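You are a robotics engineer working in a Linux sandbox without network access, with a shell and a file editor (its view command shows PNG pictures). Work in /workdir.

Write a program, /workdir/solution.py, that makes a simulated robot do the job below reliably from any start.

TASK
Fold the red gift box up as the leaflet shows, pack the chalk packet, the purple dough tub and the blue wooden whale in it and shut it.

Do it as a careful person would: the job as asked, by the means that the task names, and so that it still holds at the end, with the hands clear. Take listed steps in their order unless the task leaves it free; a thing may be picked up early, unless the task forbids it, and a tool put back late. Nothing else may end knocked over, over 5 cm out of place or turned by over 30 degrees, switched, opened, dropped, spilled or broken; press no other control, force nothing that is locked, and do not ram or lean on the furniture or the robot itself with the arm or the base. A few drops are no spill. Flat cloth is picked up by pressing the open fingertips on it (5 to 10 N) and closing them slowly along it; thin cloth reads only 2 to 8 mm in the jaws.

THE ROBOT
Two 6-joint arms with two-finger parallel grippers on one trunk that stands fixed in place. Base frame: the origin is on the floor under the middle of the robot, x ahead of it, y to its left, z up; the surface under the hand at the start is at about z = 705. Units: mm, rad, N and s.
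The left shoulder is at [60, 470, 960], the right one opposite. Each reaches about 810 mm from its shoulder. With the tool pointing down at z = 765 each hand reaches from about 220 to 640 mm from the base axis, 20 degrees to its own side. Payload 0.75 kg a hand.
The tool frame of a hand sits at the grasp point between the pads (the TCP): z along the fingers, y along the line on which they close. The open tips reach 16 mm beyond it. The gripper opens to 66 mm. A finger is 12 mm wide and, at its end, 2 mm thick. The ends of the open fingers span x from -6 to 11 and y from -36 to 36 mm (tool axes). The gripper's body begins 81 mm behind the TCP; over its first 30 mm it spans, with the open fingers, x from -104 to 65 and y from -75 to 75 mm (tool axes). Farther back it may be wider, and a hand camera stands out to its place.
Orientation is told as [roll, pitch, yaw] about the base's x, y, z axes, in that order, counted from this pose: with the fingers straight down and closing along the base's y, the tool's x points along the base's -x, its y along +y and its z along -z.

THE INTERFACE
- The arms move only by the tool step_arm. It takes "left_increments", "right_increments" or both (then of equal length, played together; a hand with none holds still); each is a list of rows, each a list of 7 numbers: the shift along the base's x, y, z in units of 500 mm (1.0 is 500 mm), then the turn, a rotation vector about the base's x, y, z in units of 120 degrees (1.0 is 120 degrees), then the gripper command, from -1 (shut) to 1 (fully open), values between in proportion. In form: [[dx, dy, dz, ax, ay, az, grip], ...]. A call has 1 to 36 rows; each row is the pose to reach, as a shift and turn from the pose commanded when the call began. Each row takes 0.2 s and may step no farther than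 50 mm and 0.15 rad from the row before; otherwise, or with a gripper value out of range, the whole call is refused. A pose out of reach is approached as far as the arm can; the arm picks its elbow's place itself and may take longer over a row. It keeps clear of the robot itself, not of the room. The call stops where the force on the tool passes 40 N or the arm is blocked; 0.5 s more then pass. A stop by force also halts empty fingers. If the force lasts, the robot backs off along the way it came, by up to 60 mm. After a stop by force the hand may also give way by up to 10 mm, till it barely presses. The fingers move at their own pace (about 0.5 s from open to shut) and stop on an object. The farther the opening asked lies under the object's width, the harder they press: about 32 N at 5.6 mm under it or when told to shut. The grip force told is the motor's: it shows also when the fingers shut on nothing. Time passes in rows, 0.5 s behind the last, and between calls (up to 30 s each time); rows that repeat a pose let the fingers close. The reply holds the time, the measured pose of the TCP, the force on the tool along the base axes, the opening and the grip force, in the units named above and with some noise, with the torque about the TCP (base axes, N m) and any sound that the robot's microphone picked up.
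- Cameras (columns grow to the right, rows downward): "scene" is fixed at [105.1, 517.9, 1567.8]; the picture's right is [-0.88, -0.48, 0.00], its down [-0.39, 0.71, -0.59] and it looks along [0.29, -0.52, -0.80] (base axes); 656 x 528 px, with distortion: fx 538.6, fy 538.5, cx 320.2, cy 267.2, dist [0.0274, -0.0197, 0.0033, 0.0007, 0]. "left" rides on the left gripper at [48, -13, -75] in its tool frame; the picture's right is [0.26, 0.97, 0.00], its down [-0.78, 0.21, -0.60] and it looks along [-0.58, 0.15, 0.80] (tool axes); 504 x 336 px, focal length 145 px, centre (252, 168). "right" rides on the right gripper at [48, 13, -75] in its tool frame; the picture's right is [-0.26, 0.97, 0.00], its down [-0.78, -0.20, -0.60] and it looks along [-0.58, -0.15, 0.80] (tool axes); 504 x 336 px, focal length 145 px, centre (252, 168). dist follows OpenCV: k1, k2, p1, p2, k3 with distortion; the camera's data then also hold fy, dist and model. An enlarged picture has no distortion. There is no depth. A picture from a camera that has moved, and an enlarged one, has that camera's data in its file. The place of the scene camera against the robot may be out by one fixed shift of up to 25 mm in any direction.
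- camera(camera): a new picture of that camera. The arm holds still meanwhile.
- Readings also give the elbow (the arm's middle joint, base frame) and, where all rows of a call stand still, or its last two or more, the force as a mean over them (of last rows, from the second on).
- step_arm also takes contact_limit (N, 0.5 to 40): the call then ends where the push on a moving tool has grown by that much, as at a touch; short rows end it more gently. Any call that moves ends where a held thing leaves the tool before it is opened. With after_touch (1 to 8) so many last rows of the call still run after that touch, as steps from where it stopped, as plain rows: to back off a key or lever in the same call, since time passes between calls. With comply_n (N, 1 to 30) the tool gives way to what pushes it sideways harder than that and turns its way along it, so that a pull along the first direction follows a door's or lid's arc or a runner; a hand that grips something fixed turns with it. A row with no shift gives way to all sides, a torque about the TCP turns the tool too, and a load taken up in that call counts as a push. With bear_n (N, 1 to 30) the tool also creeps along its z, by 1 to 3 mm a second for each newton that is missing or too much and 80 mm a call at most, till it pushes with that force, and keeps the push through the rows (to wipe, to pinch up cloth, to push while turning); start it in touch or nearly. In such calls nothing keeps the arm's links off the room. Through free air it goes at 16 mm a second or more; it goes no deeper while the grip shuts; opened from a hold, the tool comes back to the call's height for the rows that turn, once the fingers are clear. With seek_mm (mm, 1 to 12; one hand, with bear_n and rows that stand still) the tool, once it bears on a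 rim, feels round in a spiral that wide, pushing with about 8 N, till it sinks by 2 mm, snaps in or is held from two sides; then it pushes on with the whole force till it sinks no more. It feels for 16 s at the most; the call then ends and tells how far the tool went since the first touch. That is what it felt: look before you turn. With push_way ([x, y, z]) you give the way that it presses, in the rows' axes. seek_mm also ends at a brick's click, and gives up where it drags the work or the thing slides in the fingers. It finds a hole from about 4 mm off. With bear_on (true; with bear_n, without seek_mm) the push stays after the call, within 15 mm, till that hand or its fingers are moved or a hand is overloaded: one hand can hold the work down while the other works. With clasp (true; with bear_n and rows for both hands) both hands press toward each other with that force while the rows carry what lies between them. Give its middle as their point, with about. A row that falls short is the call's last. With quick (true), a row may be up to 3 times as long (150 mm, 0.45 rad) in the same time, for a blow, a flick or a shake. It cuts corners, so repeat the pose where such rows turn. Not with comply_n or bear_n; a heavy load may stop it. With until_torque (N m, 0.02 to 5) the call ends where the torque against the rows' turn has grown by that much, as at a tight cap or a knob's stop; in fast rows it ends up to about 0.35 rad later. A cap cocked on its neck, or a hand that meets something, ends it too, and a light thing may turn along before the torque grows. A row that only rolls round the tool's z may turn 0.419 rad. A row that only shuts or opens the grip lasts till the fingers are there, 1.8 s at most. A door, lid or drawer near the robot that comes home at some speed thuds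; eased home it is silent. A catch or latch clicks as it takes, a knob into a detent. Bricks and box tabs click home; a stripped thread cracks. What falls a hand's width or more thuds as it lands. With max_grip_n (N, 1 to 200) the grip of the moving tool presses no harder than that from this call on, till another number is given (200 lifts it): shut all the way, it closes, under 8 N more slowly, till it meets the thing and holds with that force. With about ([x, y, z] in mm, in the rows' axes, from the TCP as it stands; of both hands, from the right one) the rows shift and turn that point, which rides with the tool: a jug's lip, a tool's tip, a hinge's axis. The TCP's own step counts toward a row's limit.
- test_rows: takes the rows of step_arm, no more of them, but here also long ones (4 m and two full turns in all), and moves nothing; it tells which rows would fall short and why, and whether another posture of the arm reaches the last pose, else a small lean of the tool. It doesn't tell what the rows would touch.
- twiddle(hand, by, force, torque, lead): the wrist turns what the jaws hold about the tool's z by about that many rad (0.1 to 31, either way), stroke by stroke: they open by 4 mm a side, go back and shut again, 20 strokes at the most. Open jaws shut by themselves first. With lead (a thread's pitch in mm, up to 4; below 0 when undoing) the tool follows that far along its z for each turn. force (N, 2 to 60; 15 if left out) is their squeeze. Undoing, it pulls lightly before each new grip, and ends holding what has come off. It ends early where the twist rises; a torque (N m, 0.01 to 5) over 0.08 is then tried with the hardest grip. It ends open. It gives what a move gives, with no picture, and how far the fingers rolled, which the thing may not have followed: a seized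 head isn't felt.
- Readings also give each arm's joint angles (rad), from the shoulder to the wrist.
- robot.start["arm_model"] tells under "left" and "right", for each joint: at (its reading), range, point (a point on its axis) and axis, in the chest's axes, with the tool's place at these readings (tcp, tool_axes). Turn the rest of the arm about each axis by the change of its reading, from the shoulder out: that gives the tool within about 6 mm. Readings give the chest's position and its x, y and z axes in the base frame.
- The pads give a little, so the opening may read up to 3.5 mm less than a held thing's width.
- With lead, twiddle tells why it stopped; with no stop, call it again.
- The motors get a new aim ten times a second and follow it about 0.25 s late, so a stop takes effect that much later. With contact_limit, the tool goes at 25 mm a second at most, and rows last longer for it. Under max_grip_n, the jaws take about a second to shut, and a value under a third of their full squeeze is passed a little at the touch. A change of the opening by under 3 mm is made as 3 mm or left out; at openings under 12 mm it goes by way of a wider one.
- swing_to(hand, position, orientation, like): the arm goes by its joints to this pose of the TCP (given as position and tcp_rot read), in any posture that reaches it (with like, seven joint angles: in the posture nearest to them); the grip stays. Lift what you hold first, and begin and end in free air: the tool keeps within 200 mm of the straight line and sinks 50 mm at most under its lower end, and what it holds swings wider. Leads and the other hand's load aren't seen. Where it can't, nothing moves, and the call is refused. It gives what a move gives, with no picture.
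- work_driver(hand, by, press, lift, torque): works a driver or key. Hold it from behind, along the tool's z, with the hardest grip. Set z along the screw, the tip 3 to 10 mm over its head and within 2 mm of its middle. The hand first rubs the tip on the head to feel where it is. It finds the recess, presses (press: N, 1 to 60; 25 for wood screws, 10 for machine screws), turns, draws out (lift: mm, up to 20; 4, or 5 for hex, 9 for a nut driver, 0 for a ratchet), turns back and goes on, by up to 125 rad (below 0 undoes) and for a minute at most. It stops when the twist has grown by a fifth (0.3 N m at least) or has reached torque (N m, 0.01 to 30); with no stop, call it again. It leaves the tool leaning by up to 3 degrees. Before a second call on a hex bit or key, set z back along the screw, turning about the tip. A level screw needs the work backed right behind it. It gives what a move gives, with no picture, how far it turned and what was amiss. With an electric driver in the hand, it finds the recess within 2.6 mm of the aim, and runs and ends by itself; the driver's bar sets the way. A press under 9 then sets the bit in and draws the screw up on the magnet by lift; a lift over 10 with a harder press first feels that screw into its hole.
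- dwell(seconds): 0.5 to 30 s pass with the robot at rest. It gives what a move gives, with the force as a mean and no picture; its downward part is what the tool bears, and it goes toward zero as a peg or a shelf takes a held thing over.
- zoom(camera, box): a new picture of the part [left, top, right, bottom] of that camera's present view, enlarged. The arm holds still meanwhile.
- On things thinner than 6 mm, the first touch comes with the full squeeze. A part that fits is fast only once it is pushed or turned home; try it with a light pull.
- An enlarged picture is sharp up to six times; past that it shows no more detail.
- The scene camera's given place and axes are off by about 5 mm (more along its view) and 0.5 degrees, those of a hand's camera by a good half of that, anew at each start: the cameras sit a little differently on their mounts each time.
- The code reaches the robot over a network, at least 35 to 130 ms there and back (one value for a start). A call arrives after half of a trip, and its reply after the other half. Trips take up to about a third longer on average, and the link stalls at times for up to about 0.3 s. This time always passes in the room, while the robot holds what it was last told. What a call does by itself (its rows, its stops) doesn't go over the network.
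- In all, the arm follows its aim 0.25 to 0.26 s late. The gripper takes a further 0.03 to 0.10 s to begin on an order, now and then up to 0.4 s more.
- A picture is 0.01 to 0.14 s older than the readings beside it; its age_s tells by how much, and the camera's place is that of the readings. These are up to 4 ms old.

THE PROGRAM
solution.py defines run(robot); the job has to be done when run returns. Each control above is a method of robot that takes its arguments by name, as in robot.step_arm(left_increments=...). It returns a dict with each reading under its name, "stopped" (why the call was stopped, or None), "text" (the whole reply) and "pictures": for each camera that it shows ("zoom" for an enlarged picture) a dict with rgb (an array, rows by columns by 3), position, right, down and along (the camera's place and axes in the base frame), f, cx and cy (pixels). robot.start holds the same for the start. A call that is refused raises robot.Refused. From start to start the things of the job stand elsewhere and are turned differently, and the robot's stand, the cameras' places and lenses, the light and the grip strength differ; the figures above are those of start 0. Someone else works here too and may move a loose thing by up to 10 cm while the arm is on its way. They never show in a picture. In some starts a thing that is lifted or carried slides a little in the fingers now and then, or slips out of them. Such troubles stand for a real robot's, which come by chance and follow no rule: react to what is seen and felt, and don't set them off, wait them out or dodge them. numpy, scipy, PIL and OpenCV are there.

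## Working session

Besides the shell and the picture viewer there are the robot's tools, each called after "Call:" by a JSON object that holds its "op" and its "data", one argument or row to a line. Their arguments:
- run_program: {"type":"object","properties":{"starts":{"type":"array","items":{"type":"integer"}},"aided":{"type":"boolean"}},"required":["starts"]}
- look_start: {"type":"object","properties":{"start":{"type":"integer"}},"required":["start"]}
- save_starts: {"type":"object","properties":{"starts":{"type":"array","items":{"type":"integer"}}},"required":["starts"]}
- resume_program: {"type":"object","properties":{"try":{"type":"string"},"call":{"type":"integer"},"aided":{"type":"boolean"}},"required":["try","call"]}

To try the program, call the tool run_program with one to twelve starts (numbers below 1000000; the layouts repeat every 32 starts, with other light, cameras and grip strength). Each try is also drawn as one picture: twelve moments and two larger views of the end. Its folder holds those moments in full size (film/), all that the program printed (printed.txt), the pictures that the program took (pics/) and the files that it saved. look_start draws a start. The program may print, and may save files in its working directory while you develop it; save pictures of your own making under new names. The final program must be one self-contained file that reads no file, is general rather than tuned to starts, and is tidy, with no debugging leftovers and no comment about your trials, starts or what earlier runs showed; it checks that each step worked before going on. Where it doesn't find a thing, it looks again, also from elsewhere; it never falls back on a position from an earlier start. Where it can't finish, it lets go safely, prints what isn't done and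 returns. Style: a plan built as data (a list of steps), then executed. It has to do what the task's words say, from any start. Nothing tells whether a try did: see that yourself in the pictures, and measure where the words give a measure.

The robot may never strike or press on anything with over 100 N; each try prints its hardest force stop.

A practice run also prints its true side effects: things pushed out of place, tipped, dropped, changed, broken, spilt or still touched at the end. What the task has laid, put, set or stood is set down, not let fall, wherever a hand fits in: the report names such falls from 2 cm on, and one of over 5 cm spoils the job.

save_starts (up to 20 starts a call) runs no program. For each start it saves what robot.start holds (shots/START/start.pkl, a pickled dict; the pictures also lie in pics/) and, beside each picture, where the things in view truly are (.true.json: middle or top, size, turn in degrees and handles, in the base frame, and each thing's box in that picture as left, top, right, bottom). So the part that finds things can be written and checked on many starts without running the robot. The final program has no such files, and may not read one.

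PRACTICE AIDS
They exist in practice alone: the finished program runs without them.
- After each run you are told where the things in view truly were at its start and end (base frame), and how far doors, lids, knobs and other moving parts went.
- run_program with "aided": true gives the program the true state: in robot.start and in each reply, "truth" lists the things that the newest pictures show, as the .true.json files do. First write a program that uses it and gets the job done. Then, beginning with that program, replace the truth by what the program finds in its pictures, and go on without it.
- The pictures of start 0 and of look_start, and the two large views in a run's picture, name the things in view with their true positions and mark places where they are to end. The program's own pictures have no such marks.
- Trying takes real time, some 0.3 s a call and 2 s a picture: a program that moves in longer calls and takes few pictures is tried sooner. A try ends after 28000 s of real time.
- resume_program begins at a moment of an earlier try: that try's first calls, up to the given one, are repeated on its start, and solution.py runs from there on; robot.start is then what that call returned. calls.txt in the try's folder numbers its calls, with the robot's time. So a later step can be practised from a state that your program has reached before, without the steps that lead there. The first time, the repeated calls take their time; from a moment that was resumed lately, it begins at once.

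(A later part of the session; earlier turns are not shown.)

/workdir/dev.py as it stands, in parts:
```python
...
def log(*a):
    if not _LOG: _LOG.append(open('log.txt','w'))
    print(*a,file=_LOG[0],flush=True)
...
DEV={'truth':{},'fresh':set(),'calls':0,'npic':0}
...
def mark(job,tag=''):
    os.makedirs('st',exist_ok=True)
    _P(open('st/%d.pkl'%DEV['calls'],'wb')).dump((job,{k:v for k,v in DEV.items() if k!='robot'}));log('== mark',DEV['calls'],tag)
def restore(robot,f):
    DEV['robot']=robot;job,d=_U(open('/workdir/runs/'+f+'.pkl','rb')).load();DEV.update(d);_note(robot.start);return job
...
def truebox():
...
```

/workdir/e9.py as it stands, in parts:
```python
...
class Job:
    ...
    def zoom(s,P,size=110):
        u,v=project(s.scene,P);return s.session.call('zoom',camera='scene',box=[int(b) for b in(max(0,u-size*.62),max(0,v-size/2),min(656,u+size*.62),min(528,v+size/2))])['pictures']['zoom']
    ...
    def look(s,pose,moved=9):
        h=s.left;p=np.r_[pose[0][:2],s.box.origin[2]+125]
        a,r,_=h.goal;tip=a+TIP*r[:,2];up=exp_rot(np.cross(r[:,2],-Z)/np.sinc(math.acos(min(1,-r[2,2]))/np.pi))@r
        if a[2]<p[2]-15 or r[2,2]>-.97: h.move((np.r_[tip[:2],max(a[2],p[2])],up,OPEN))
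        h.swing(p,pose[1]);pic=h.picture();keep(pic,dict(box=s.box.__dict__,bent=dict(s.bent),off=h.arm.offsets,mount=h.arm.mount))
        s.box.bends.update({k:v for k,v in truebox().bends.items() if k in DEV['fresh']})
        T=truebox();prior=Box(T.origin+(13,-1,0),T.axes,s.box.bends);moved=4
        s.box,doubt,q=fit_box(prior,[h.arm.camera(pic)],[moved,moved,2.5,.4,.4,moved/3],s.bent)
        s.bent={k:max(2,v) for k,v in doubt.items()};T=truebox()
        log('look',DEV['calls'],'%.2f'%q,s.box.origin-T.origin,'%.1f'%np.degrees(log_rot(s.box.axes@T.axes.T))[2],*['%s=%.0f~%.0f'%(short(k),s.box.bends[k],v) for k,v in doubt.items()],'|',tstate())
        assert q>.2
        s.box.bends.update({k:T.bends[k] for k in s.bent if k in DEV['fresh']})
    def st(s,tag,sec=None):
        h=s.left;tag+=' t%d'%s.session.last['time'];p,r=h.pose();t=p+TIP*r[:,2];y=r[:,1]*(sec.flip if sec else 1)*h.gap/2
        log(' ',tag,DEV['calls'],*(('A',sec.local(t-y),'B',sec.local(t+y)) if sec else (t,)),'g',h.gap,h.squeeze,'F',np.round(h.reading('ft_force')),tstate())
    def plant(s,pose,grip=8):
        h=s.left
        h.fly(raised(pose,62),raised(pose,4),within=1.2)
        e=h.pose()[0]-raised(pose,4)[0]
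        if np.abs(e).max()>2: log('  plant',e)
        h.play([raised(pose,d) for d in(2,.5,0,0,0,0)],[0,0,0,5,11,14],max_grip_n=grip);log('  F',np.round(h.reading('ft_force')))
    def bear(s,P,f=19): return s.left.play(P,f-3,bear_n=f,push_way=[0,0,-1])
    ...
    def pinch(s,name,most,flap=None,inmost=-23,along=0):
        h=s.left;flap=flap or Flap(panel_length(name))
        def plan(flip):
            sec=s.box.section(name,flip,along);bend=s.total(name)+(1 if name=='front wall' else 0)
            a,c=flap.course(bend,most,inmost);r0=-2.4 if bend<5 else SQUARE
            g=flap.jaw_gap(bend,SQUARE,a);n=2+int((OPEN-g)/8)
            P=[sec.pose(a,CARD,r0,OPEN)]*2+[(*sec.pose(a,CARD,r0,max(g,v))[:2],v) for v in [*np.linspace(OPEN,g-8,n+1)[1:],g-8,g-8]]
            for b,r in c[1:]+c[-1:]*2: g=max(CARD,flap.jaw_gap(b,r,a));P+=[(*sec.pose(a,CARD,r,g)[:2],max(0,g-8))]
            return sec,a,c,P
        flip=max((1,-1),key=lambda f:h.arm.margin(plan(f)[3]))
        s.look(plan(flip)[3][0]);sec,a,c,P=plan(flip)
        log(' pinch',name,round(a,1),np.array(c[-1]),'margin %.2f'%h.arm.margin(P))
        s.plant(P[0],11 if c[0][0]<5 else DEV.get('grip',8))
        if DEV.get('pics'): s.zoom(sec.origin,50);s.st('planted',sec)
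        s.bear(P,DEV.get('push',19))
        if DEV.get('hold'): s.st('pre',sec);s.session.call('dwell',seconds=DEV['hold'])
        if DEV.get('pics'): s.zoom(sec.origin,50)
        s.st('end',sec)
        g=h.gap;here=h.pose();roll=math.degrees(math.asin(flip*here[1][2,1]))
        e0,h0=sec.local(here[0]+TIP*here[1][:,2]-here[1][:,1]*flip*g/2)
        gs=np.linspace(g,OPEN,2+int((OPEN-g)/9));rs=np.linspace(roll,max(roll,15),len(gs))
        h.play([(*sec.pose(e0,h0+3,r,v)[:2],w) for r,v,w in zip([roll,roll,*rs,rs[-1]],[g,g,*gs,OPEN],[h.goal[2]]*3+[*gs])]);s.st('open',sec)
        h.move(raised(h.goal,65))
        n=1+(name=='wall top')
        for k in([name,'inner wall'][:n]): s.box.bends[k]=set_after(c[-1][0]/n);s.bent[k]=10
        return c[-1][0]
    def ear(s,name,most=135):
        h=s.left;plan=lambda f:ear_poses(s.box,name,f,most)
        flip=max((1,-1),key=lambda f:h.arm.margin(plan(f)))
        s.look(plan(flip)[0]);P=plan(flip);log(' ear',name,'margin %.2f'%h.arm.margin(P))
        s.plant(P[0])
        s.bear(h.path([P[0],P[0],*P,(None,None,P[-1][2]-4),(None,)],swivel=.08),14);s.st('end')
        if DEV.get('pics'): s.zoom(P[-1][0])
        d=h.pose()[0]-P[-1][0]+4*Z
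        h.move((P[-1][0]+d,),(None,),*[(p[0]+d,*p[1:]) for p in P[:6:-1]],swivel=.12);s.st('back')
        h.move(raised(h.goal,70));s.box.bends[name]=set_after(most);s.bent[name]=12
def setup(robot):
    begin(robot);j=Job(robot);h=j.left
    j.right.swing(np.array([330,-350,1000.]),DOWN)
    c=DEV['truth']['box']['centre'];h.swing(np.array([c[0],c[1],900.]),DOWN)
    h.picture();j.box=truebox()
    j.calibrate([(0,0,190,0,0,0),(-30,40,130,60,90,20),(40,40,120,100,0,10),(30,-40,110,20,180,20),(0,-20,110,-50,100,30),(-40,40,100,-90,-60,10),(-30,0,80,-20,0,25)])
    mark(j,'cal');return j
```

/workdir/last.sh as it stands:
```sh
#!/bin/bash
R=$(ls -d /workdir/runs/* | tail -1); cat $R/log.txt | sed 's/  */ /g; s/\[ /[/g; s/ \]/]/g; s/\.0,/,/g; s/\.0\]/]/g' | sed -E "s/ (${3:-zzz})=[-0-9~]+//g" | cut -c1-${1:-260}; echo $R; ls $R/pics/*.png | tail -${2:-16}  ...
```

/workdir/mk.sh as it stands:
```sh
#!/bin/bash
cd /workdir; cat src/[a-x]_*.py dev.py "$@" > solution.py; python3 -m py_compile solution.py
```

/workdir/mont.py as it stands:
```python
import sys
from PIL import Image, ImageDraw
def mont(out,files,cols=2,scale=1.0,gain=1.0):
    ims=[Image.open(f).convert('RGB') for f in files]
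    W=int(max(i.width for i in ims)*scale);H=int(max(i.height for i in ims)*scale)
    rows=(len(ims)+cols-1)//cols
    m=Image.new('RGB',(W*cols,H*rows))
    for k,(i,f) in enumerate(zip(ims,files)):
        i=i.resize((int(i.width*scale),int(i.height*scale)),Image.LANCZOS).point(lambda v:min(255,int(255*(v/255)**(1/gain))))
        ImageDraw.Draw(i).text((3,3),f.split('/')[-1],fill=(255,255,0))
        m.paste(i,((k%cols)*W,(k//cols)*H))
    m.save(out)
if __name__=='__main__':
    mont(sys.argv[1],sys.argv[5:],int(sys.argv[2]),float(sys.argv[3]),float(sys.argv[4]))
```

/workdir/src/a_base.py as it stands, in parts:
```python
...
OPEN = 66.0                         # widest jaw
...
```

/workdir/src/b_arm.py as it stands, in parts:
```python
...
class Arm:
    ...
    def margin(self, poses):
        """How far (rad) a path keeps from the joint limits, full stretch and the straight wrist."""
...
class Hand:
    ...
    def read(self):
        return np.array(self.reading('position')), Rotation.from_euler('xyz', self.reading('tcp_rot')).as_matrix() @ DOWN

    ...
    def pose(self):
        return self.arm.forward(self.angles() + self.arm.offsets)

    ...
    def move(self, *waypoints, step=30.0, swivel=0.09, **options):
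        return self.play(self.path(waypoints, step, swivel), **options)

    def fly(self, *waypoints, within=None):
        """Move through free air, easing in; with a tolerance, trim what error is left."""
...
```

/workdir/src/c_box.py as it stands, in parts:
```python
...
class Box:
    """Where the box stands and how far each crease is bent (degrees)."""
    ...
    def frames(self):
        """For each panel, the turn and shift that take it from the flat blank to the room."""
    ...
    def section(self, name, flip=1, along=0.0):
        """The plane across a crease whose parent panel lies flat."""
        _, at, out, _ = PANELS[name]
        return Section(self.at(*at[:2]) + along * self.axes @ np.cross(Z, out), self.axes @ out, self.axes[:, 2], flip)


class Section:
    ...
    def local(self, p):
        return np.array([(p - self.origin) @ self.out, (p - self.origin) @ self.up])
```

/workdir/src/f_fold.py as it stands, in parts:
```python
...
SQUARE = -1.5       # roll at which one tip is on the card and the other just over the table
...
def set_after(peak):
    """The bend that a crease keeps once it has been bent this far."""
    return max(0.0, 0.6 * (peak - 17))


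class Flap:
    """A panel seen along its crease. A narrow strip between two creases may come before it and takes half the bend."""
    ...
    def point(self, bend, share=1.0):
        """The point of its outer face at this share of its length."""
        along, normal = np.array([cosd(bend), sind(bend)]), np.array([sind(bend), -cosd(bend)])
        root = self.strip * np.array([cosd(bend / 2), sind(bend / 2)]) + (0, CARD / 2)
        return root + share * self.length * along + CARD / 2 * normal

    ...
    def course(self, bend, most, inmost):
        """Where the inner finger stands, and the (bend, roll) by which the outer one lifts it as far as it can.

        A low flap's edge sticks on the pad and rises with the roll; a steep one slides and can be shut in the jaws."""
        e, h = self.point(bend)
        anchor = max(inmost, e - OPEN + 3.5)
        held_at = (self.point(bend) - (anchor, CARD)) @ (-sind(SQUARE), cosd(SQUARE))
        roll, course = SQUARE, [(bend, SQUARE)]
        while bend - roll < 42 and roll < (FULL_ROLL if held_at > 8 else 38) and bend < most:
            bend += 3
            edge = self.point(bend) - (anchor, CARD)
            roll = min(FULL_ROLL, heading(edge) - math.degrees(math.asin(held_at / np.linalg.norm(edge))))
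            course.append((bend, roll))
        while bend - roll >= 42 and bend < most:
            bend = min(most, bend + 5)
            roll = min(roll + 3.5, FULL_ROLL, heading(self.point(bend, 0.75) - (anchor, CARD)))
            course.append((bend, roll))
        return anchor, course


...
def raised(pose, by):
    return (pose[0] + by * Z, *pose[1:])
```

```bash
cd /workdir && ./last.sh 190 16 'lbe|rbe|lfe|rfe|ls|rs' | grep -v "^ F" | sed -E 's/^(look [0-9]+ [0-9.]+ \[[^]]*\] [-0-9.]+).*\|/\1/'; python3 mont.py v/a.png 3 0.65 1.3 $(ls runs/039_start21/pics/*zoom.png | tail -6)
```

```text
 call 144 step_arm None ["left joints allow a turn about the tool's z of: [3.665, -2.269]"]
look 146 0.44 [12.9 -3.7 0.3] -0.5 @441,385,707 y180 t0
 pinch wall top -5.2 [48. 40.5] margin 0.50
 call 147 step_arm None ["left joints allow a turn about the tool's z of: [2.793, -3.142]"]
 call 148 step_arm None ["left joints allow a turn about the tool's z of: [2.793, -3.142]"]
 call 149 step_arm None ["left joints allow a turn about the tool's z of: [2.793, -3.142]"]
 planted t337 150 A [-4.8 3.9] B [60.6 1.1] g 65.5 0.1 F [-6. -0. 22.] @441,386,706 y180 t0
 call 151 step_arm None ["left joints allow a turn about the tool's z of: [3.84, -2.094]"]
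 end t348 152 A [3.4 5.6] B [43.8 40.2] g 53.2 7.1 F [-4. 3. 28.] iw=32 wt=16 @441,386,707 y180 t0
 call 153 step_arm row 3 the held thing left the tool; C=M ["left joints allow a turn about the tool's z of: [3.84, -2.094]"]
 call 154 step_arm None ["left joints allow a turn about the tool's z of: [3.84, -2.094]"]
 open t350 154 A [4.7 11.4] B [54.7 54.2] g 65.8 0.1 F [2. -0. -2.] iw=11 wt=2 @440,384,707 y180 t0
 call 155 step_arm None ["left joints allow a turn about the tool's z of: [3.665, -2.269]"]
== mark 155 
 call 156 step_arm None ["left joints allow a turn about the tool's z of: [2.793, -3.142]"]
look 158 0.33 [14.1 -1.2 -0.] 0.1 iw=11 wt=2 @440,384,707 y180 t0
 pinch wall top -6.3 [70.5 47.] margin 0.44
 call 159 step_arm None ["left joints allow a turn about the tool's z of: [2.793, -3.142]"]
 call 160 step_arm None ["left joints allow a turn about the tool's z of: [2.793, -3.142]"]
 call 161 step_arm None ["left joints allow a turn about the tool's z of: [2.793, -3.142]"]
 call 162 step_arm None ["left joints allow a turn about the tool's z of: [2.793, -3.142]"]
 planted t360 163 A [-5.5 4.1] B [60. 2.3] g 65.5 0.0 F [-3. 1. 16.] iw=11 wt=2 @442,384,707 y180 t0
 call 164 step_arm None ["left joints allow a turn about the tool's z of: [4.014, -1.92]"]
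 end t371 165 A [-4.3 5.4] B [30.4 42.8] g 51.0 7.4 F [-3. -0. 26.] iw=62 wt=11 @442,384,706 y180 t0
 call 166 step_arm None ["left joints allow a turn about the tool's z of: [4.014, -1.92]"]
 open t373 166 A [-2.8 5.4] B [41.6 53.5] g 65.5 0.1 F [2. -1. 0.] fw=-1 iw=30 wt=4 @437,386,707 y180 t0
 call 167 step_arm None ["left joints allow a turn about the tool's z of: [3.84, -2.094]"]
== mark 167 
 call 168 step_arm None ["left joints allow a turn about the tool's z of: [2.967, -3.142]"]
look 170 0.37 [13.6 -1.1 -0.1] 0.1 iw=29 wt=4 @436,388,707 y179 t0
 pinch wall top -12.8 [80. 34.6] margin 0.53
 call 171 step_arm None ["left joints allow a turn about the tool's z of: [2.793, -3.142]"]
 call 172 step_arm None ["left joints allow a turn about the tool's z of: [2.793, -3.142]"]
 planted t382 173 A [-12.2 4.2] B [53.6 2.5] g 65.8 0.0 F [-3. 1. 18.] iw=29 wt=4 @437,388,707 y179 t0
 call 174 step_arm None ["left joints allow a turn about the tool's z of: [3.84, -2.094]"]
 end t388 175 A [-11.3 5.4] B [22. 28.5] g 40.6 0.0 F [-4. -2. 28.] iw=75 wt=16 @437,388,707 y179 t0
 call 176 step_arm None ["left joints allow a turn about the tool's z of: [3.84, -2.094]"]
 open t390 176 A [-11.8 5.6] B [42.1 42.7] g 65.5 0.1 F [1. -2. 2.] iw=38 wt=5 @436,386,706 y180 t0
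 call 177 step_arm None ["left joints allow a turn about the tool's z of: [3.665, -2.269]"]
== mark 177 
/workdir/runs/039_start21
184_left 188_zoom 191_zoom 197_left 202_zoom 205_zoom 210_left 213_zoom 215_zoom 
```

View /workdir/v/a.png

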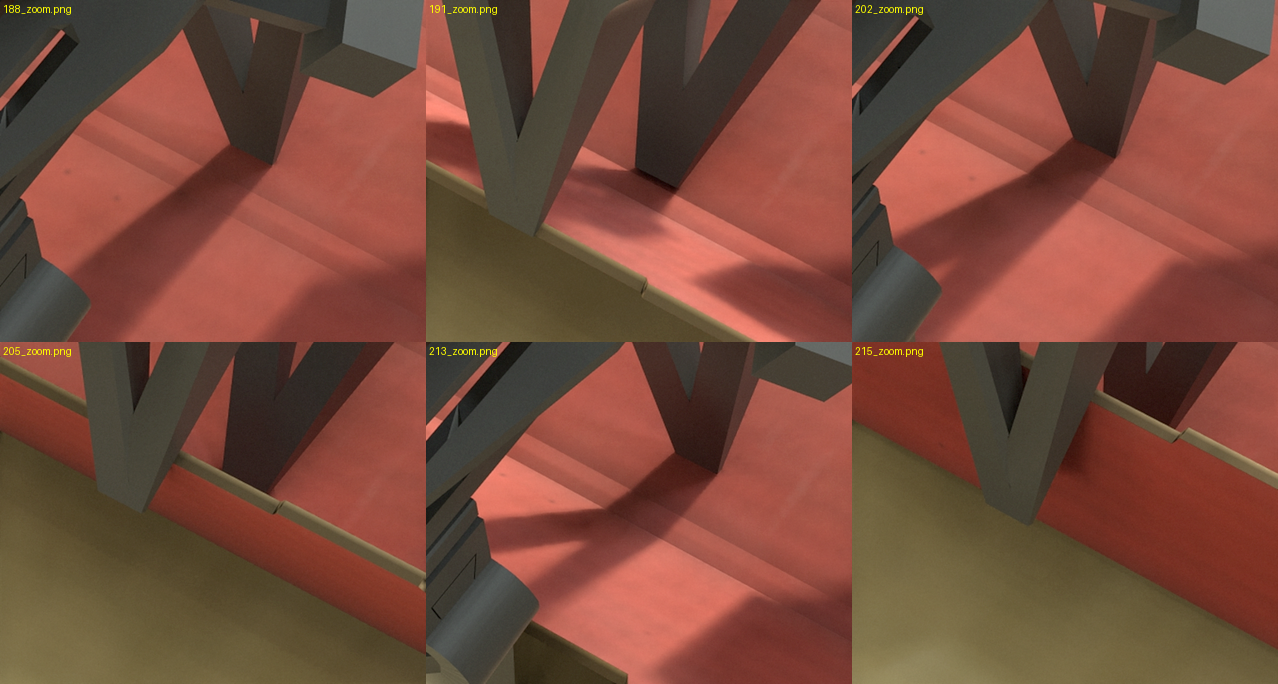

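```bash
cd /workdir && sed -i "s/('time','left_','right_','chest','stopped','truth')/('time','left','right','chest','stopped','truth')/" dev.py && cat > r.py <<'E'
def run(robot):
    s=restore(robot,'039_start21/st/177');h=s.left;flap=Flap(50.5,6.8)
    flip=max((1,-1),key=lambda f:h.arm.margin([s.box.section('wall top',f).pose(-18,3,r,30) for r in(0,20,47)]))
    s.look(s.box.section('wall top',flip).pose(-18,3,0,66));sec=s.box.section('wall top',flip)
    r,t=s.box.frames()['inner wall'];E=sec.local(r@[0,-185,0]+t);a=E[0]-OPEN+3.5;log(E,a)
    s.plant(sec.pose(a,3,SQUARE,66),14)
    def go(P,tag):
        s.bear(P,28);s.zoom(sec.origin,60);s.st(tag,sec)
    G=8.3-a
    go([sec.pose(a,3,r,g) for r,g in zip([-1.5,-1.5,0,4,8,10,10,8,5,2,0,-1.5,-1.5,-1.5],[66,66,*np.linspace(62,G,10),G,G])],'flat')
    for r0,r1,g0,g1 in((-1.5,-1.5,G,G-1),(-1.5,12,G-1,G-3),(12,24,G-3,G-5),(24,36,G-5,G-7),(36,47,G-7,G-9),(47,47,G-9,G-15)):
        go([(*sec.pose(a,3,r,g)[:2],max(0,g-8)) for r,g in zip(np.r_[np.linspace(r0,r1,5),r1],np.r_[np.linspace(g0,g1,5),g1])],'roll')
E
./mk.sh e9.py r.py
```

```text
(no output)
```

Call:
{"op": "resume_program", "data": {
  "try": "039_start21",
  "call": 177,
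  "aided": true
}}

```text
start 21: the program ran to its end; ended at 425 s after 20 calls; force stops 0; side effects: gift box front is still touched; gift box inner is still touched; picture: runs/040_start21/film.png
truly, at the start (base frame, mm): red gift box middle [464.0, 389.0, 706.0], turned 176.0 degrees; chalk packet middle [569.0, -102.0, 720.0], turned -81.0 degrees; red gift box inside top [464.0, 388.0, 708.0], turned 176.0 degrees; purple dough tub middle [484.0, -118.0, 725.0], turned -86.0 degrees; blue wooden whale middle [400.0, -109.0, 720.0], turned -94.0 degrees; tray of presents middle [483.0, -108.0, 712.0], turned -86.0 degrees; red gift box lid middle [451.0, 191.0, 706.0], turned to 0.0 degrees (shut 90.0, open 0.0); red gift box right lid wing middle [344.0, 195.0, 706.0], turned to 0.0 degrees (shut 90.0, open 0.0); red gift box back wall middle [457.0, 287.0, 706.0], turned to -0.0 degrees (shut 90.0, open 0.0); red gift box lid flap middle [444.0, 98.0, 706.0], turned to 0.0 degrees (shut 90.0, open 0.0); red gift box right back ear middle [341.0, 296.0, 706.0], turned to 0.0 degrees (shut 90.0, open 0.0); red gift box left lid wing middle [557.0, 180.0, 706.0], turned to 0.0 degrees (shut 90.0, open 0.0); red gift box left back ear middle [574.0, 280.0, 706.0], turned to 0.0 degrees (shut 90.0, open 0.0); red gift box right side middle [348.0, 397.0, 706.0], turned to 0.0 degrees (shut 90.0, open 0.0); middle birch drawer middle [481.0, -178.0, 591.0], slid to 0.0 (shut 0.0, open 304.0); blue cylinder block middle [708.0, -93.0, 724.0], turned -73.0 degrees
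truly, at the end (base frame, mm): red gift box middle [437.0, 386.0, 707.0], turned 179.0 degrees; red gift box inside top [437.0, 384.0, 708.0], turned 179.0 degrees; purple dough tub middle [484.0, -118.0, 725.0], turned -86.0 degrees; blue wooden whale middle [400.0, -109.0, 720.0], turned -94.0 degrees; red gift box inner wall middle [438.0, 495.0, 729.0], turned to 61.6 degrees (shut 90.0, open 0.0); red gift box front wall middle [438.0, 488.0, 706.0], turned to -0.2 degrees (shut 90.0, open 0.0); red gift box wall top middle [438.0, 514.0, 710.0], turned to 79.7 degrees (shut 90.0, open 0.0); red gift box right front ear middle [369.0, 466.0, 738.0], turned to 77.7 degrees (shut 90.0, open 0.0); red gift box left front ear middle [509.0, 465.0, 739.0], turned to 77.7 degrees (shut 90.0, open 0.0); red gift box right side middle [340.0, 387.0, 732.0], turned to 77.2 degrees (shut 90.0, open 0.0); red gift box left side middle [536.0, 385.0, 731.0], turned to 73.3 degrees (shut 90.0, open 0.0); red gift box right back ear middle [366.0, 307.0, 738.0], turned to 76.3 degrees (shut 90.0, open 0.0); red gift box left back ear middle [510.0, 302.0, 739.0], turned to 68.7 degrees (shut 90.0, open 0.0); red gift box back wall middle [436.0, 284.0, 707.0], turned to -0.1 degrees (shut 90.0, open 0.0); top grey drawer middle [474.0, 686.0, 567.0], slid to 0.0 (shut 0.0, open 296.0); left birch drawer middle [481.0, 244.0, 591.0], slid to 0.0 (shut 0.0, open 304.0)
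truly, parts that move: red gift box lid turns from 90 (shut) to 0 (open) degrees: 0 at the start, 0 to 0 on the way, -0 at the end; red gift box right lid wing turns from 90 (shut) to 0 (open) degrees: 0 at the start, 0 to 0.5 on the way, 0.5 at the end; red gift box back wall turns from 90 (shut) to 0 (open) degrees: -0 at the start, -0.2 to -0 on the way, -0.1 at the end; red gift box lid flap turns from 90 (shut) to 0 (open) degrees: 0 at the start, 0 to 0 on the way, 0 at the end; red gift box right back ear turns from 90 (shut) to 0 (open) degrees: 0 at the start, 0 to 76.8 on the way, 76.3 at the end; red gift box left lid wing turns from 90 (shut) to 0 (open) degrees: 0 at the start, 0 to 0.1 on the way, 0.1 at the end; red gift box left back ear turns from 90 (shut) to 0 (open) degrees: 0 at the start, 0 to 68.9 on the way, 68.7 at the end; red gift box right side turns from 90 (shut) to 0 (open) degrees: 0 at the start, 0 to 77.3 on the way, 77.2 at the end
```

```bash
cd /workdir && ./last.sh 190 16 'lbe|rbe|lfe|rfe|ls|rs' | grep -v "^ F" | sed -E 's/^(look [0-9]+ [0-9.]+ \[[^]]*\] [-0-9.]+).*\|/\1/'
```

```text
look 180 0.42 [13.6 -1.5 -0.] -0.3 iw=38 wt=5 @436,386,707 y180 t0
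[45.2 34.9] -17.303690630032257
 flat t403 185 A [-16.4 4.2] B [9.6 3.5] g 26.0 1.6 F [-5. 0. 30.] iw=68 wt=12 @437,386,707 y179 t0
 roll t414 187 A [-16.1 4.4] B [8. 3.8] g 24.1 12.1 F [5. 2. 22.] iw=72 wt=13 @437,386,707 y179 t0
 roll t417 189 A [-15.3 4.6] B [6.6 9.2] g 22.4 12.3 F [1. 1. 29.] iw=69 wt=35 @437,386,707 y179 t0
 roll t419 191 A [-14.1 5.4] B [1.8 12.6] g 17.4 9.4 F [-4. 2. 28.] iw=59 wt=66 @437,386,707 y179 t0
 roll t421 193 A [-10.6 5.7] B [0. 13.5] g 13.2 4.1 F [-4. 2. 30.] iw=56 wt=80 @437,386,707 y179 t0
 roll t423 195 A [-6.9 6.3] B [-0.5 13.3] g 9.5 7.1 F [-3. 4. 28.] iw=58 wt=82 @437,386,707 y179 t0
 roll t424 197 A [-6.3 6.5] B [-0.3 13.1] g 9.0 11.6 F [-2. 6. 31.] iw=62 wt=80 @437,386,707 y179 t0
/workdir/runs/040_start21
222_left 227_zoom 230_zoom 232_zoom 234_zoom 236_zoom 238_zoom 240_zoom 
```

```bash
cd /workdir && python3 - <<'E'
s=open('e9.py').read()
s=s.replace("        g=h.gap;here=h.pose();roll=math.degrees(math.asin(flip*here[1][2,1]))\n","        s.release(sec)\n        n=1+(name=='wall top')\n        for k in([name,'inner wall'][:n]): s.box.bends[k]=set_after(c[-1][0]/n);s.bent[k]=10\n        return c[-1][0]\n    def release(s,sec):\n        h=s.left;flip=sec.flip;g=h.gap;here=h.pose();roll=math.degrees(math.asin(flip*here[1][2,1]))\n")
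s=s.replace("""        h.move(raised(h.goal,65))
        n=1+(name=='wall top')
        for k in([name,'inner wall'][:n]): s.box.bends[k]=set_after(c[-1][0]/n);s.bent[k]=10
        return c[-1][0]
""","""        h.move(raised(h.goal,65))
    def root(s):
        h=s.left;flip=max((1,-1),key=lambda f:h.arm.margin([s.box.section('wall top',f).pose(-18,3,r,30) for r in(0,20,47)]))
        s.look(s.box.section('wall top',flip).pose(-18,3,0,66));sec=s.box.section('wall top',flip)
        r,t=s.box.frames()['inner wall'];E=sec.local(r@[0,-185,0]+t);a=E[0]-OPEN+3.5;log(' root',E,a)
        s.plant(sec.pose(a,3,SQUARE,66),14);G=8.3-a
        P=[sec.pose(a,3,r,g) for r,g in zip([-1.5,-1.5,0,4,8,10,10,8,5,2,0,-1.5,-1.5,-1.5],[66,66,*np.linspace(62,G,10),G,G])]
        P+=[(*sec.pose(a,3,r,g)[:2],max(0,g-8)) for r,g in zip([-1.5,-1.5,*np.linspace(0,44,14),44,44],[G,G,*np.linspace(G-1,G-9,14),G-9,G-9])]
        s.bear(P,28);s.st('end',sec);s.release(sec)
    def rollin(s):
        h=s.left
        def plan(flip):
            sec=s.box.section('front wall',flip);r,t=s.box.frames()['inner wall']
            E=sec.local(r@[0,-185,0]+t);T=E+(11.7,-5.7)
            W=[(T+(12,25),30,66),(T+(6,9),30,66),(T,30,66),((0,73),20,66),((-18,63),-20,66),((-24,60),-22,46),((-49,57),-22,46),((-54.4,52.4),-21,45),
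               ((-61.3,42),-12,42),((-57.4,30),-3,33.5),((-49.4,20.5),0,24),((-41.4,15.4),0,16),((-35.3,13),0,9.8)]
            return sec,[sec.pose(*p,r,g) for p,r,g in W]
        flip=max((1,-1),key=lambda f:h.arm.margin(plan(f)[1]))
        s.look(s.box.section('front wall',flip).pose(-30,0,0,66));sec,P=plan(flip);s.sec=sec
        h.fly(raised(P[0],20),P[0],P[1],within=1.5)
        for p in P[2:]:
            h.move(p,step=4,swivel=.05,max_grip_n=20);s.zoom(sec.point(-20,30),130);s.st('p',sec)
        h.move((None,None,0),(None,),(None,),max_grip_n=30);s.zoom(sec.point(-20,30),130);s.st('p',sec);mark(s,'squeezed')
        h.move((None,None,45),(None,),(None,),(None,));s.zoom(sec.point(-20,30),130);s.st('p',sec)
""")
open('e9.py','w').write(s)
E
cat > r.py <<'E'
def run(robot):
    s=restore(robot,'039_start21/st/177');h=s.left;DEV['pics']=0;DEV['push']=26
    s.root();mark(s,'root')
    s.pinch('wall top',178,Flap(50.5,6.8),-56);mark(s,'top')
    for k in range(3):
        t=s.pinch('front wall',92,Flap(58))
        if t>90: break
    mark(s,'wall')
    for n in('left side','right side'): s.pinch(n,95,inmost=-30)
    mark(s,'nudged')
    s.rollin()
E
./mk.sh e9.py r.py
```

```text
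(no output)
```

Call:
{"op": "resume_program", "data": {
  "try": "039_start21",
  "call": 177,
  "aided": true
}}

```text
start 21: the program ran to its end; ended at 559 s after 99 calls; force stops 0; side effects: none; picture: runs/041_start21/film.png
truly, at the start (base frame, mm): red gift box middle [464.0, 389.0, 706.0], turned 176.0 degrees; chalk packet middle [569.0, -102.0, 720.0], turned -81.0 degrees; red gift box inside top [464.0, 388.0, 708.0], turned 176.0 degrees; purple dough tub middle [484.0, -118.0, 725.0], turned -86.0 degrees; blue wooden whale middle [400.0, -109.0, 720.0], turned -94.0 degrees; tray of presents middle [483.0, -108.0, 712.0], turned -86.0 degrees; red gift box lid middle [451.0, 191.0, 706.0], turned to 0.0 degrees (shut 90.0, open 0.0); red gift box right lid wing middle [344.0, 195.0, 706.0], turned to 0.0 degrees (shut 90.0, open 0.0); red gift box back wall middle [457.0, 287.0, 706.0], turned to -0.0 degrees (shut 90.0, open 0.0); red gift box lid flap middle [444.0, 98.0, 706.0], turned to 0.0 degrees (shut 90.0, open 0.0); red gift box right back ear middle [341.0, 296.0, 706.0], turned to 0.0 degrees (shut 90.0, open 0.0); red gift box left lid wing middle [557.0, 180.0, 706.0], turned to 0.0 degrees (shut 90.0, open 0.0); red gift box left back ear middle [574.0, 280.0, 706.0], turned to 0.0 degrees (shut 90.0, open 0.0); red gift box right side middle [348.0, 397.0, 706.0], turned to 0.0 degrees (shut 90.0, open 0.0); middle birch drawer middle [481.0, -178.0, 591.0], slid to 0.0 (shut 0.0, open 304.0); blue cylinder block middle [708.0, -93.0, 724.0], turned -73.0 degrees
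truly, at the end (base frame, mm): red gift box middle [454.0, 287.0, 707.0], turned -178.0 degrees; chalk packet middle [569.0, -102.0, 720.0], turned -81.0 degrees; red gift box inside top [454.0, 286.0, 708.0], turned -178.0 degrees; purple dough tub middle [484.0, -118.0, 725.0], turned -86.0 degrees; blue wooden whale middle [400.0, -109.0, 720.0], turned -94.0 degrees; red gift box front wall middle [452.0, 389.0, 707.0], turned to -0.0 degrees (shut 90.0, open 0.0); red gift box left front ear middle [517.0, 372.0, 733.0], turned to 69.4 degrees (shut 90.0, open 0.0); red gift box right front ear middle [385.0, 366.0, 736.0], turned to 74.6 degrees (shut 90.0, open 0.0); red gift box wall top middle [451.0, 418.0, 707.0], turned to 12.3 degrees (shut 90.0, open 0.0); red gift box inner wall middle [450.0, 442.0, 723.0], turned to 23.1 degrees (shut 90.0, open 0.0); red gift box left side middle [546.0, 290.0, 732.0], turned to 89.0 degrees (shut 90.0, open 0.0); red gift box right side middle [359.0, 285.0, 732.0], turned to 81.9 degrees (shut 90.0, open 0.0); red gift box right back ear middle [389.0, 205.0, 736.0], turned to 76.0 degrees (shut 90.0, open 0.0); red gift box left back ear middle [522.0, 205.0, 732.0], turned to 68.5 degrees (shut 90.0, open 0.0); red gift box back wall middle [457.0, 185.0, 707.0], turned to 0.0 degrees (shut 90.0, open 0.0); left birch drawer middle [481.0, 244.0, 591.0], slid to 0.0 (shut 0.0, open 304.0)
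truly, parts that move: red gift box lid turns from 90 (shut) to 0 (open) degrees: 0 at the start, 0 to 0 on the way, -0 at the end; red gift box right lid wing turns from 90 (shut) to 0 (open) degrees: 0 at the start, 0 to 0.4 on the way, 0.4 at the end; red gift box back wall turns from 90 (shut) to 0 (open) degrees: -0 at the start, -0.4 to 0.2 on the way, 0 at the end; red gift box lid flap turns from 90 (shut) to 0 (open) degrees: 0 at the start, 0 to 0 on the way, 0 at the end; red gift box right back ear turns from 90 (shut) to 0 (open) degrees: 0 at the start, 0 to 76.3 on the way, 76 at the end; red gift box left lid wing turns from 90 (shut) to 0 (open) degrees: 0 at the start, 0 to 0.2 on the way, 0.2 at the end; red gift box left back ear turns from 90 (shut) to 0 (open) degrees: 0 at the start, 0 to 68.7 on the way, 68.5 at the end; red gift box right side turns from 90 (shut) to 0 (open) degrees: 0 at the start, 0 to 92.1 on the way, 81.9 at the end
```

```bash
cd /workdir && ./last.sh 190 1 'lbe|rbe' | grep -Ev "^ (F|open)" | sed -E 's/^(look [0-9]+ [0-9.]+ \[[^]]*\] [-0-9.]+).*\|/\1/'
```

```text
look 180 0.40 [14. -1.1 -0.] -0.2 iw=38 lfe=69 ls=72 rfe=74 rs=77 wt=5 @436,386,707 y180 t0
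 root [45.2 34.9] -17.303690630032207
 end t412 185 A [-10.2 6.] B [-3.4 12.7] g 9.5 6.2 F [-4. 2. 30.] iw=52 lfe=83 ls=74 rfe=83 rs=77 wt=97 @436,386,707 y180 t0
 call 186 step_arm row 3 the held thing left the tool; C=M []
== mark 188 root
look 191 0.52 [11.4 -8.4 0.3] -0.5 iw=38 lfe=70 ls=74 rfe=75 rs=77 wt=50 @435,374,706 y180 t0
 pinch wall top -54.2 [178. 26.2] margin 0.40
 end t433 196 A [-60.9 5.] B [-40.6 15.] g 22.7 9.5 F [-2. -3. 24.] iw=86 lfe=84 ls=75 rfe=84 rs=77 wt=73 @444,337,707 y-179 t0
== mark 198 top
look 201 0.28 [12.1 -3.3 -0.5] -0.9 iw=43 lfe=70 ls=75 rfe=75 rs=77 wt=42 @444,333,707 y-179 t0
 pinch front wall -4.5 [46. 40.8] margin 0.43
 plant [-2.4 0.2 -1.6]
 end t452 206 A [-2.2 5.8] B [35.7 38.5] g 50.1 0.0 F [-6. 1. 28.] iw=52 lfe=70 ls=75 rfe=75 rs=77 wt=47 @449,303,707 y-178 t0
look 211 0.49 [12. -1.7 -0.6] -0.2 iw=43 lfe=70 ls=75 rfe=75 rs=77 wt=35 @449,303,707 y-178 t0
 pinch front wall -4.5 [46. 40.8] margin 0.39
 end t470 216 A [5.6 6.2] B [42.8 38.5] g 49.3 0.0 F [-2. 2. 27.] iw=34 lfe=69 ls=75 rfe=75 rs=77 wt=18 @450,307,707 y-179 t0
look 221 0.52 [13.3 -1.3 -0.5] -0.0 iw=34 lfe=69 ls=75 rfe=75 rs=77 wt=18 @448,309,707 y-178 t0
 pinch front wall -4.5 [46.3 40.8] margin 0.39
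 plant [0.7 2.4 0.5]
 end t488 226 A [7.9 5.9] B [44.5 38.] g 48.7 0.1 F [-3. 6. 26.] iw=21 lfe=69 ls=75 rfe=75 rs=77 wt=10 @448,307,707 y-178 t0
== mark 228 wall
look 231 0.70 [12.2 -1.1 -1.2] -0.2 iw=21 lfe=69 ls=75 rfe=75 rs=77 wt=10 @447,305,707 y-178 t0
 pinch left side -30 [95. 12.5] margin 0.28
 end t506 236 A [-29. 5.4] B [4.8 13.1] g 34.7 7.6 F [2. -0. 25.] iw=21 lfe=69 ls=92 rfe=75 rs=77 wt=10 @447,305,706 y-178 t0
look 241 0.67 [13.9 1.1 -0.2] -0.1 iw=21 lfe=69 ls=89 rfe=75 rs=77 wt=11 @445,305,707 y-178 t0
 pinch right side -30 [95. 12.5] margin 0.58
 end t522 244 A [-31.1 4.] B [3.4 11.5] g 35.3 8.0 F [-9. 3. 28.] iw=21 lfe=69 ls=89 rfe=75 rs=92 wt=11 @446,304,706 y-178 t0
== mark 246 nudged
look 249 0.47 [13.3 -1.4 -0.5] -0.1 iw=21 lfe=69 ls=89 rfe=75 rs=82 wt=11 @454,304,706 y-179 t0
 p t533 252 A [113.7 22.1] B [170.7 55.] g 65.8 0.1 F [-3. 1. 1.] iw=21 lfe=69 ls=89 rfe=75 rs=82 wt=10 @454,303,707 y-179 t0
 p t540 254 A [-0.4 71.6] B [61.7 94.3] g 66.1 0.1 F [2. -0. -2.] iw=23 lfe=69 ls=89 rfe=75 rs=82 wt=12 @454,287,707 y-178 t0
 p t544 256 A [-17.6 61.4] B [44.6 39.] g 66.1 0.0 F [0. -0. 1.] iw=23 lfe=69 ls=89 rfe=75 rs=82 wt=12 @454,287,707 y-178 t0
 p t545 258 A [-24.6 59.6] B [18.5 42.2] g 46.5 0.1 F [-2. 0. 1.] iw=23 lfe=69 ls=89 rfe=75 rs=82 wt=12 @454,287,707 y-178 t0
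 p t547 260 A [-49.2 56.5] B [-6.1 39.] g 46.5 0.1 F [-2. 0. 1.] iw=23 lfe=69 ls=89 rfe=75 rs=82 wt=12 @454,287,707 y-178 t0
 p t548 262 A [-55.5 52.1] B [-12.1 35.5] g 46.5 0.1 F [-2. -0. 1.] iw=23 lfe=69 ls=89 rfe=75 rs=82 wt=12 @454,287,707 y-178 t0
 p t550 264 A [-62.5 41.2] B [-20. 32.1] g 43.4 0.0 F [-0. 1. 1.] iw=23 lfe=69 ls=89 rfe=75 rs=82 wt=12 @454,287,707 y-178 t0
 p t552 266 A [-56.1 29.] B [-23.7 27.4] g 32.5 0.0 F [-2. 1. 0.] iw=23 lfe=69 ls=89 rfe=75 rs=82 wt=12 @454,287,707 y-178 t0
 p t553 268 A [-49.5 20.5] B [-25.1 20.5] g 24.4 0.1 F [-2. 1. 1.] iw=23 lfe=69 ls=89 rfe=75 rs=82 wt=12 @454,287,707 y-178 t0
 p t554 270 A [-39.7 13.6] B [-23.7 13.6] g 16.0 0.0 F [-0. -0. 1.] iw=23 lfe=69 ls=89 rfe=75 rs=82 wt=12 @454,287,707 y-178 t0
 p t555 272 A [-34.5 12.] B [-24.4 12.] g 10.1 0.0 F [-1. -0. 1.] iw=23 lfe=69 ls=89 rfe=75 rs=82 wt=12 @454,287,707 y-178 t0
 p t557 274 A [-30.3 12.3] B [-30.3 12.3] g 0.0 17.7 F [0. 0. -0.] iw=23 lfe=69 ls=89 rfe=75 rs=82 wt=12 @454,287,707 y-178 t0
== mark 274 squeezed
 p t558 276 A [-52.5 12.8] B [-7.7 12.8] g 44.8 0.2 F [-0. 1. -2.] iw=23 lfe=69 ls=89 rfe=75 rs=82 wt=12 @454,287,707 y-178 t0
/workdir/runs/041_start21
324_zoom 
```

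```bash
cd /workdir && sed -i 's/anchor = max(inmost, e - OPEN + 3.5)/anchor = max(inmost, e - TAPER * h - OPEN + 4)/' src/f_fold.py && python3 - <<'E'
s=open('e9.py').read()
s=s.replace("h.fly(raised(pose,62),raised(pose,4),within=1.2)","out=pose[1][:,1]*flip\n        h.fly(raised((pose[0]+out*14,*pose[1:]),68),raised(pose,4),within=1.2)").replace("def plant(s,pose,grip=8):","def plant(s,pose,grip=8,flip=0):")
s=s.replace("DEV.get('grip',8))","DEV.get('grip',8),flip)").replace("s.plant(sec.pose(a,3,SQUARE,66),14)","s.plant(sec.pose(a,3,SQUARE,66),14,flip)").replace("s.plant(P[0])","s.plant(P[0],8,flip)")
s=s.replace("        assert q>.2\n","        assert q>.2\n        if np.linalg.norm(s.box.origin-T.origin-(13,-1.5,0))>2.5: s.box=Box(T.origin+(13,-1.5,0),T.axes,s.box.bends)\n")
open('e9.py','w').write(s)
E
cat > r.py <<'E'
def run(robot):
    s=restore(robot,'041_start21/st/188');h=s.left;DEV['pics']=0;DEV['push']=24
    for k in range(3):
        t=s.pinch('front wall',92,Flap(58))
        if t>90: break
    mark(s,'wall')
    if s.box.bends['wall top']<0 or truebox().bends['front wall']<30: return
    for n in('left side','right side'): s.pinch(n,95,inmost=-30)
    mark(s,'nudged')
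    s.rollin()
E
./mk.sh e9.py r.py
```

```text
(no output)
```

Call:
{"op": "resume_program", "data": {
  "try": "041_start21",
  "call": 188,
  "aided": true
}}

```text
start 21: the program ran to its end; ended at 544 s after 73 calls; force stops 0; side effects: gift box front is still touched; gift box inner is still touched; picture: runs/042_start21/film.png
truly, at the start (base frame, mm): red gift box middle [464.0, 389.0, 706.0], turned 176.0 degrees; chalk packet middle [569.0, -102.0, 720.0], turned -81.0 degrees; red gift box inside top [464.0, 388.0, 708.0], turned 176.0 degrees; purple dough tub middle [484.0, -118.0, 725.0], turned -86.0 degrees; blue wooden whale middle [400.0, -109.0, 720.0], turned -94.0 degrees; tray of presents middle [483.0, -108.0, 712.0], turned -86.0 degrees; red gift box lid middle [451.0, 191.0, 706.0], turned to 0.0 degrees (shut 90.0, open 0.0); red gift box right lid wing middle [344.0, 195.0, 706.0], turned to 0.0 degrees (shut 90.0, open 0.0); red gift box back wall middle [457.0, 287.0, 706.0], turned to -0.0 degrees (shut 90.0, open 0.0); red gift box lid flap middle [444.0, 98.0, 706.0], turned to 0.0 degrees (shut 90.0, open 0.0); red gift box right back ear middle [341.0, 296.0, 706.0], turned to 0.0 degrees (shut 90.0, open 0.0); red gift box left lid wing middle [557.0, 180.0, 706.0], turned to 0.0 degrees (shut 90.0, open 0.0); red gift box left back ear middle [574.0, 280.0, 706.0], turned to 0.0 degrees (shut 90.0, open 0.0); red gift box right side middle [348.0, 397.0, 706.0], turned to 0.0 degrees (shut 90.0, open 0.0); middle birch drawer middle [481.0, -178.0, 591.0], slid to 0.0 (shut 0.0, open 304.0); blue cylinder block middle [708.0, -93.0, 724.0], turned -73.0 degrees
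truly, at the end (base frame, mm): red gift box middle [429.0, 351.0, 706.0], turned -179.0 degrees; chalk packet middle [569.0, -102.0, 720.0], turned -81.0 degrees; red gift box inside top [429.0, 350.0, 708.0], turned -179.0 degrees; purple dough tub middle [484.0, -118.0, 725.0], turned -86.0 degrees; blue wooden whale middle [400.0, -109.0, 720.0], turned -94.0 degrees; red gift box inner wall middle [428.0, 405.0, 746.0], turned to 55.8 degrees (shut 90.0, open 0.0); red gift box front wall middle [428.0, 430.0, 732.0], turned to 84.6 degrees (shut 90.0, open 0.0); red gift box wall top middle [428.0, 429.0, 759.0], turned to 72.7 degrees (shut 90.0, open 0.0); red gift box right front ear middle [366.0, 424.0, 733.0], turned to 89.2 degrees (shut 90.0, open 0.0); red gift box left front ear middle [491.0, 425.0, 732.0], turned to 89.2 degrees (shut 90.0, open 0.0); red gift box right side middle [337.0, 350.0, 732.0], turned to 88.9 degrees (shut 90.0, open 0.0); red gift box left side middle [521.0, 352.0, 732.0], turned to 89.2 degrees (shut 90.0, open 0.0); red gift box right back ear middle [366.0, 270.0, 733.0], turned to 75.7 degrees (shut 90.0, open 0.0); red gift box left back ear middle [495.0, 268.0, 732.0], turned to 68.2 degrees (shut 90.0, open 0.0); red gift box back wall middle [430.0, 249.0, 707.0], turned to -0.0 degrees (shut 90.0, open 0.0); left birch drawer middle [481.0, 244.0, 591.0], slid to 0.0 (shut 0.0, open 304.0)
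truly, parts that move: red gift box lid turns from 90 (shut) to 0 (open) degrees: 0 at the start, -0.1 to 0.1 on the way, -0 at the end; red gift box right lid wing turns from 90 (shut) to 0 (open) degrees: 0 at the start, 0 to 0.4 on the way, 0.4 at the end; red gift box back wall turns from 90 (shut) to 0 (open) degrees: -0 at the start, -0.3 to 0.1 on the way, -0 at the end; red gift box lid flap turns from 90 (shut) to 0 (open) degrees: 0 at the start, 0 to 0 on the way, 0 at the end; red gift box right back ear turns from 90 (shut) to 0 (open) degrees: 0 at the start, 0 to 76.3 on the way, 75.7 at the end; red gift box left lid wing turns from 90 (shut) to 0 (open) degrees: 0 at the start, 0 to 0.2 on the way, 0.2 at the end; red gift box left back ear turns from 90 (shut) to 0 (open) degrees: 0 at the start, 0 to 68.7 on the way, 68.2 at the end; red gift box right side turns from 90 (shut) to 0 (open) degrees: 0 at the start, 0 to 92 on the way, 88.9 at the end
```

```bash
cd /workdir && ./last.sh 190 1 'lbe|rbe' | grep -Ev "^ (F|open)" | sed -E 's/^(look [0-9]+ [0-9.]+ \[[^]]*\] [-0-9.]+).*\|/\1/'
```

```text
look 191 0.40 [12.2 -0.8 -0.3] -0.8 iw=38 lfe=70 ls=74 rfe=75 rs=77 wt=50 @435,374,706 y180 t0
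 pinch front wall -4.1 [43.7 38.2] margin 0.49
 end t435 194 A [-0.5 5.9] B [39.6 37.7] g 51.2 0.1 F [-5. 1. 27.] fw=36 iw=30 lfe=71 ls=74 rfe=75 rs=77 wt=73 @435,371,707 y180 t0
look 199 0.59 [16.1 3. -2.5] -0.2 fw=14 iw=38 lfe=70 ls=74 rfe=75 rs=77 wt=51 @433,368,707 y179 t0
 pinch front wall -7.1 [69.4 47.] margin 0.42
 end t452 202 A [-3.4 6.2] B [29.9 42.2] g 49.0 3.6 F [-1. 2. 23.] fw=67 iw=31 lfe=92 ls=75 rfe=90 rs=76 wt=61 @433,368,706 y179 t0
look 207 0.66 [13.1 -2.3 -0.5] -0.2 fw=27 iw=38 lfe=70 ls=75 rfe=75 rs=76 wt=51 @430,362,707 y180 t0
 pinch front wall -12.7 [88.2 47.] margin 0.40
 end t469 210 A [-12.8 6.] B [14.6 35.2] g 40.0 0.2 F [-3. -0. 25.] fw=96 iw=32 lfe=124 ls=77 rfe=125 rs=77 wt=45 @430,362,706 y180 t0
== mark 212 wall
look 215 0.68 [12.4 -0.3 -1.1] -0.2 fw=48 iw=33 lfe=76 ls=77 rfe=76 rs=77 wt=46 @426,364,706 y-180 t0
 pinch left side -30 [95. 12.5] margin 0.38
 plant [-2.5 1.2 -1.5]
 end t493 220 A [-31. 5.5] B [4.5 13.7] g 36.4 8.4 F [-0. 1. 27.] fw=46 iw=33 lfe=88 ls=92 rfe=75 rs=77 wt=46 @424,364,706 y-180 t0
look 225 0.60 [13.5 1.1 -0.5] -0.1 fw=46 iw=33 lfe=84 ls=88 rfe=75 rs=77 wt=46 @419,363,706 y-179 t0
 pinch right side -30 [95. 12.5] margin 0.62
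 end t509 228 A [-30.3 3.7] B [3.9 11.1] g 35.0 7.3 F [-9. 2. 29.] fw=45 iw=33 lfe=84 ls=88 rfe=88 rs=92 wt=46 @419,363,706 y-179 t0
== mark 230 nudged
look 233 0.63 [13.1 -1.7 -1.] -0.2 fw=45 iw=33 lfe=84 ls=87 rfe=79 rs=82 wt=46 @428,362,706 y-180 t0
 p t521 237 A [20.6 81.9] B [77.8 115.1] g 66.1 0.1 F [-1. 1. 2.] fw=45 iw=34 lfe=84 ls=87 rfe=78 rs=82 wt=46 @428,362,706 y-180 t0
 p t523 239 A [2.5 72.5] B [64.2 95.3] g 65.8 0.0 F [2. 0. -0.] fw=50 iw=40 lfe=84 ls=87 rfe=79 rs=80 wt=56 @427,360,706 y-180 t0
 p t527 241 A [-18.3 65.5] B [43.9 43.1] g 66.1 0.1 F [-3. 0. 5.] fw=62 iw=43 lfe=86 ls=86 rfe=90 rs=80 wt=60 @428,358,706 y180 t0
 p t528 243 A [-22.4 62.] B [19.9 45.] g 45.6 0.1 F [2. 1. 3.] fw=64 iw=47 lfe=86 ls=86 rfe=96 rs=83 wt=61 @428,358,706 y180 t0
 p t531 245 A [-46.2 58.1] B [-3.6 40.9] g 45.9 0.5 F [0. 2. 4.] fw=73 iw=46 lfe=87 ls=86 rfe=102 rs=86 wt=62 @429,346,706 y-180 t0
 p t532 247 A [-52.2 55.4] B [-9. 39.] g 46.2 1.5 F [0. 2. 4.] fw=78 iw=47 lfe=88 ls=86 rfe=108 rs=88 wt=62 @429,344,706 y-180 t0
 p t533 249 A [-60.2 43.8] B [-19.9 35.2] g 41.2 0.2 F [-1. 0. 1.] fw=82 iw=53 lfe=89 ls=88 rfe=89 rs=88 wt=68 @431,336,706 y-180 t0
 p t535 251 A [-58. 32.2] B [-23.4 30.4] g 34.7 0.8 F [-2. 0. 2.] fw=86 iw=60 lfe=89 ls=89 rfe=89 rs=89 wt=77 @431,334,706 y-179 t0
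 p t537 253 A [-50.2 22.6] B [-25.8 22.7] g 24.4 1.4 F [-2. 0. 4.] fw=89 iw=66 lfe=90 ls=89 rfe=90 rs=89 wt=90 @431,334,706 y-179 t0
 p t539 255 A [-47.1 22.4] B [-28.3 22.3] g 18.8 13.8 F [-4. -2. 21.] fw=89 iw=75 lfe=90 ls=89 rfe=90 rs=89 wt=88 @431,332,706 y-180 t0
 p t540 257 A [-47. 22.4] B [-28.5 22.3] g 18.5 17.4 F [-4. -2. 25.] fw=89 iw=76 lfe=90 ls=89 rfe=90 rs=89 wt=88 @431,332,706 y-180 t0
 p t541 259 A [-46.9 22.4] B [-28.4 22.3] g 18.5 18.0 F [-4. -3. 25.] fw=89 iw=76 lfe=90 ls=89 rfe=90 rs=89 wt=88 @431,332,706 y-180 t0
== mark 259 squeezed
 p t543 261 A [-51.9 12.8] B [-7.1 13.1] g 44.8 1.0 F [0. -0. 1.] fw=85 iw=56 lfe=89 ls=89 rfe=89 rs=89 wt=73 @429,351,706 y-179 t0
/workdir/runs/042_start21
310_zoom 
```

```bash
cd /workdir && python3 - <<'E'
s=open('e9.py').read()
i=s.index("            W=[(T+(12,25)");j=s.index("            return sec,[sec.pose(*p,r,g) for p,r,g in W]")
s=s[:i]+"""            W=[(T+(12,25),30,66),(T+(6,9),30,66),(T,30,66),((0,72),20,66),((-18,62),-20,66),((-24,59),-22,46),((-49,56),-22,46),((-54.4,51),-21,46),
               ((-62,39.5),-12,43),((-60,26.5),-3,37),((-55,17),0,29),((-50,14),0,23),((-44,14.5),-6,16),((-38,15),-12,9)]
"""+s[j:]
s=s.replace("""        for p in P[2:]:
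            h.move(p,step=4,swivel=.05,max_grip_n=20);s.zoom(sec.point(-20,30),130);s.st('p',sec)
""","""        h.move(*P[2:9],step=4,swivel=.05,max_grip_n=60)
        for p in P[9:]:
            h.move(p,step=3,swivel=.05);s.zoom(sec.point(-20,30),130);s.st('p',sec)
""").replace("h.move((None,None,0),(None,),(None,),max_grip_n=30)","h.move((None,None,0),(None,),(None,))")
s=s.replace("        h.move((None,None,45),(None,),(None,),(None,));","        h.move((*sec.pose(-38,12,3,9)[:2],0),(None,),step=2,swivel=.05);s.zoom(sec.point(-20,30),130);s.st('p',sec)\n        h.move((None,None,45),(None,),(None,),(None,));")
open('e9.py','w').write(s)
E
cat > r.py <<'E'
def run(robot):
    s=restore(robot,'042_start21/st/230');h=s.left
    s.rollin();mark(s,'done')
E
./mk.sh e9.py r.py
```

```text
(no output)
```

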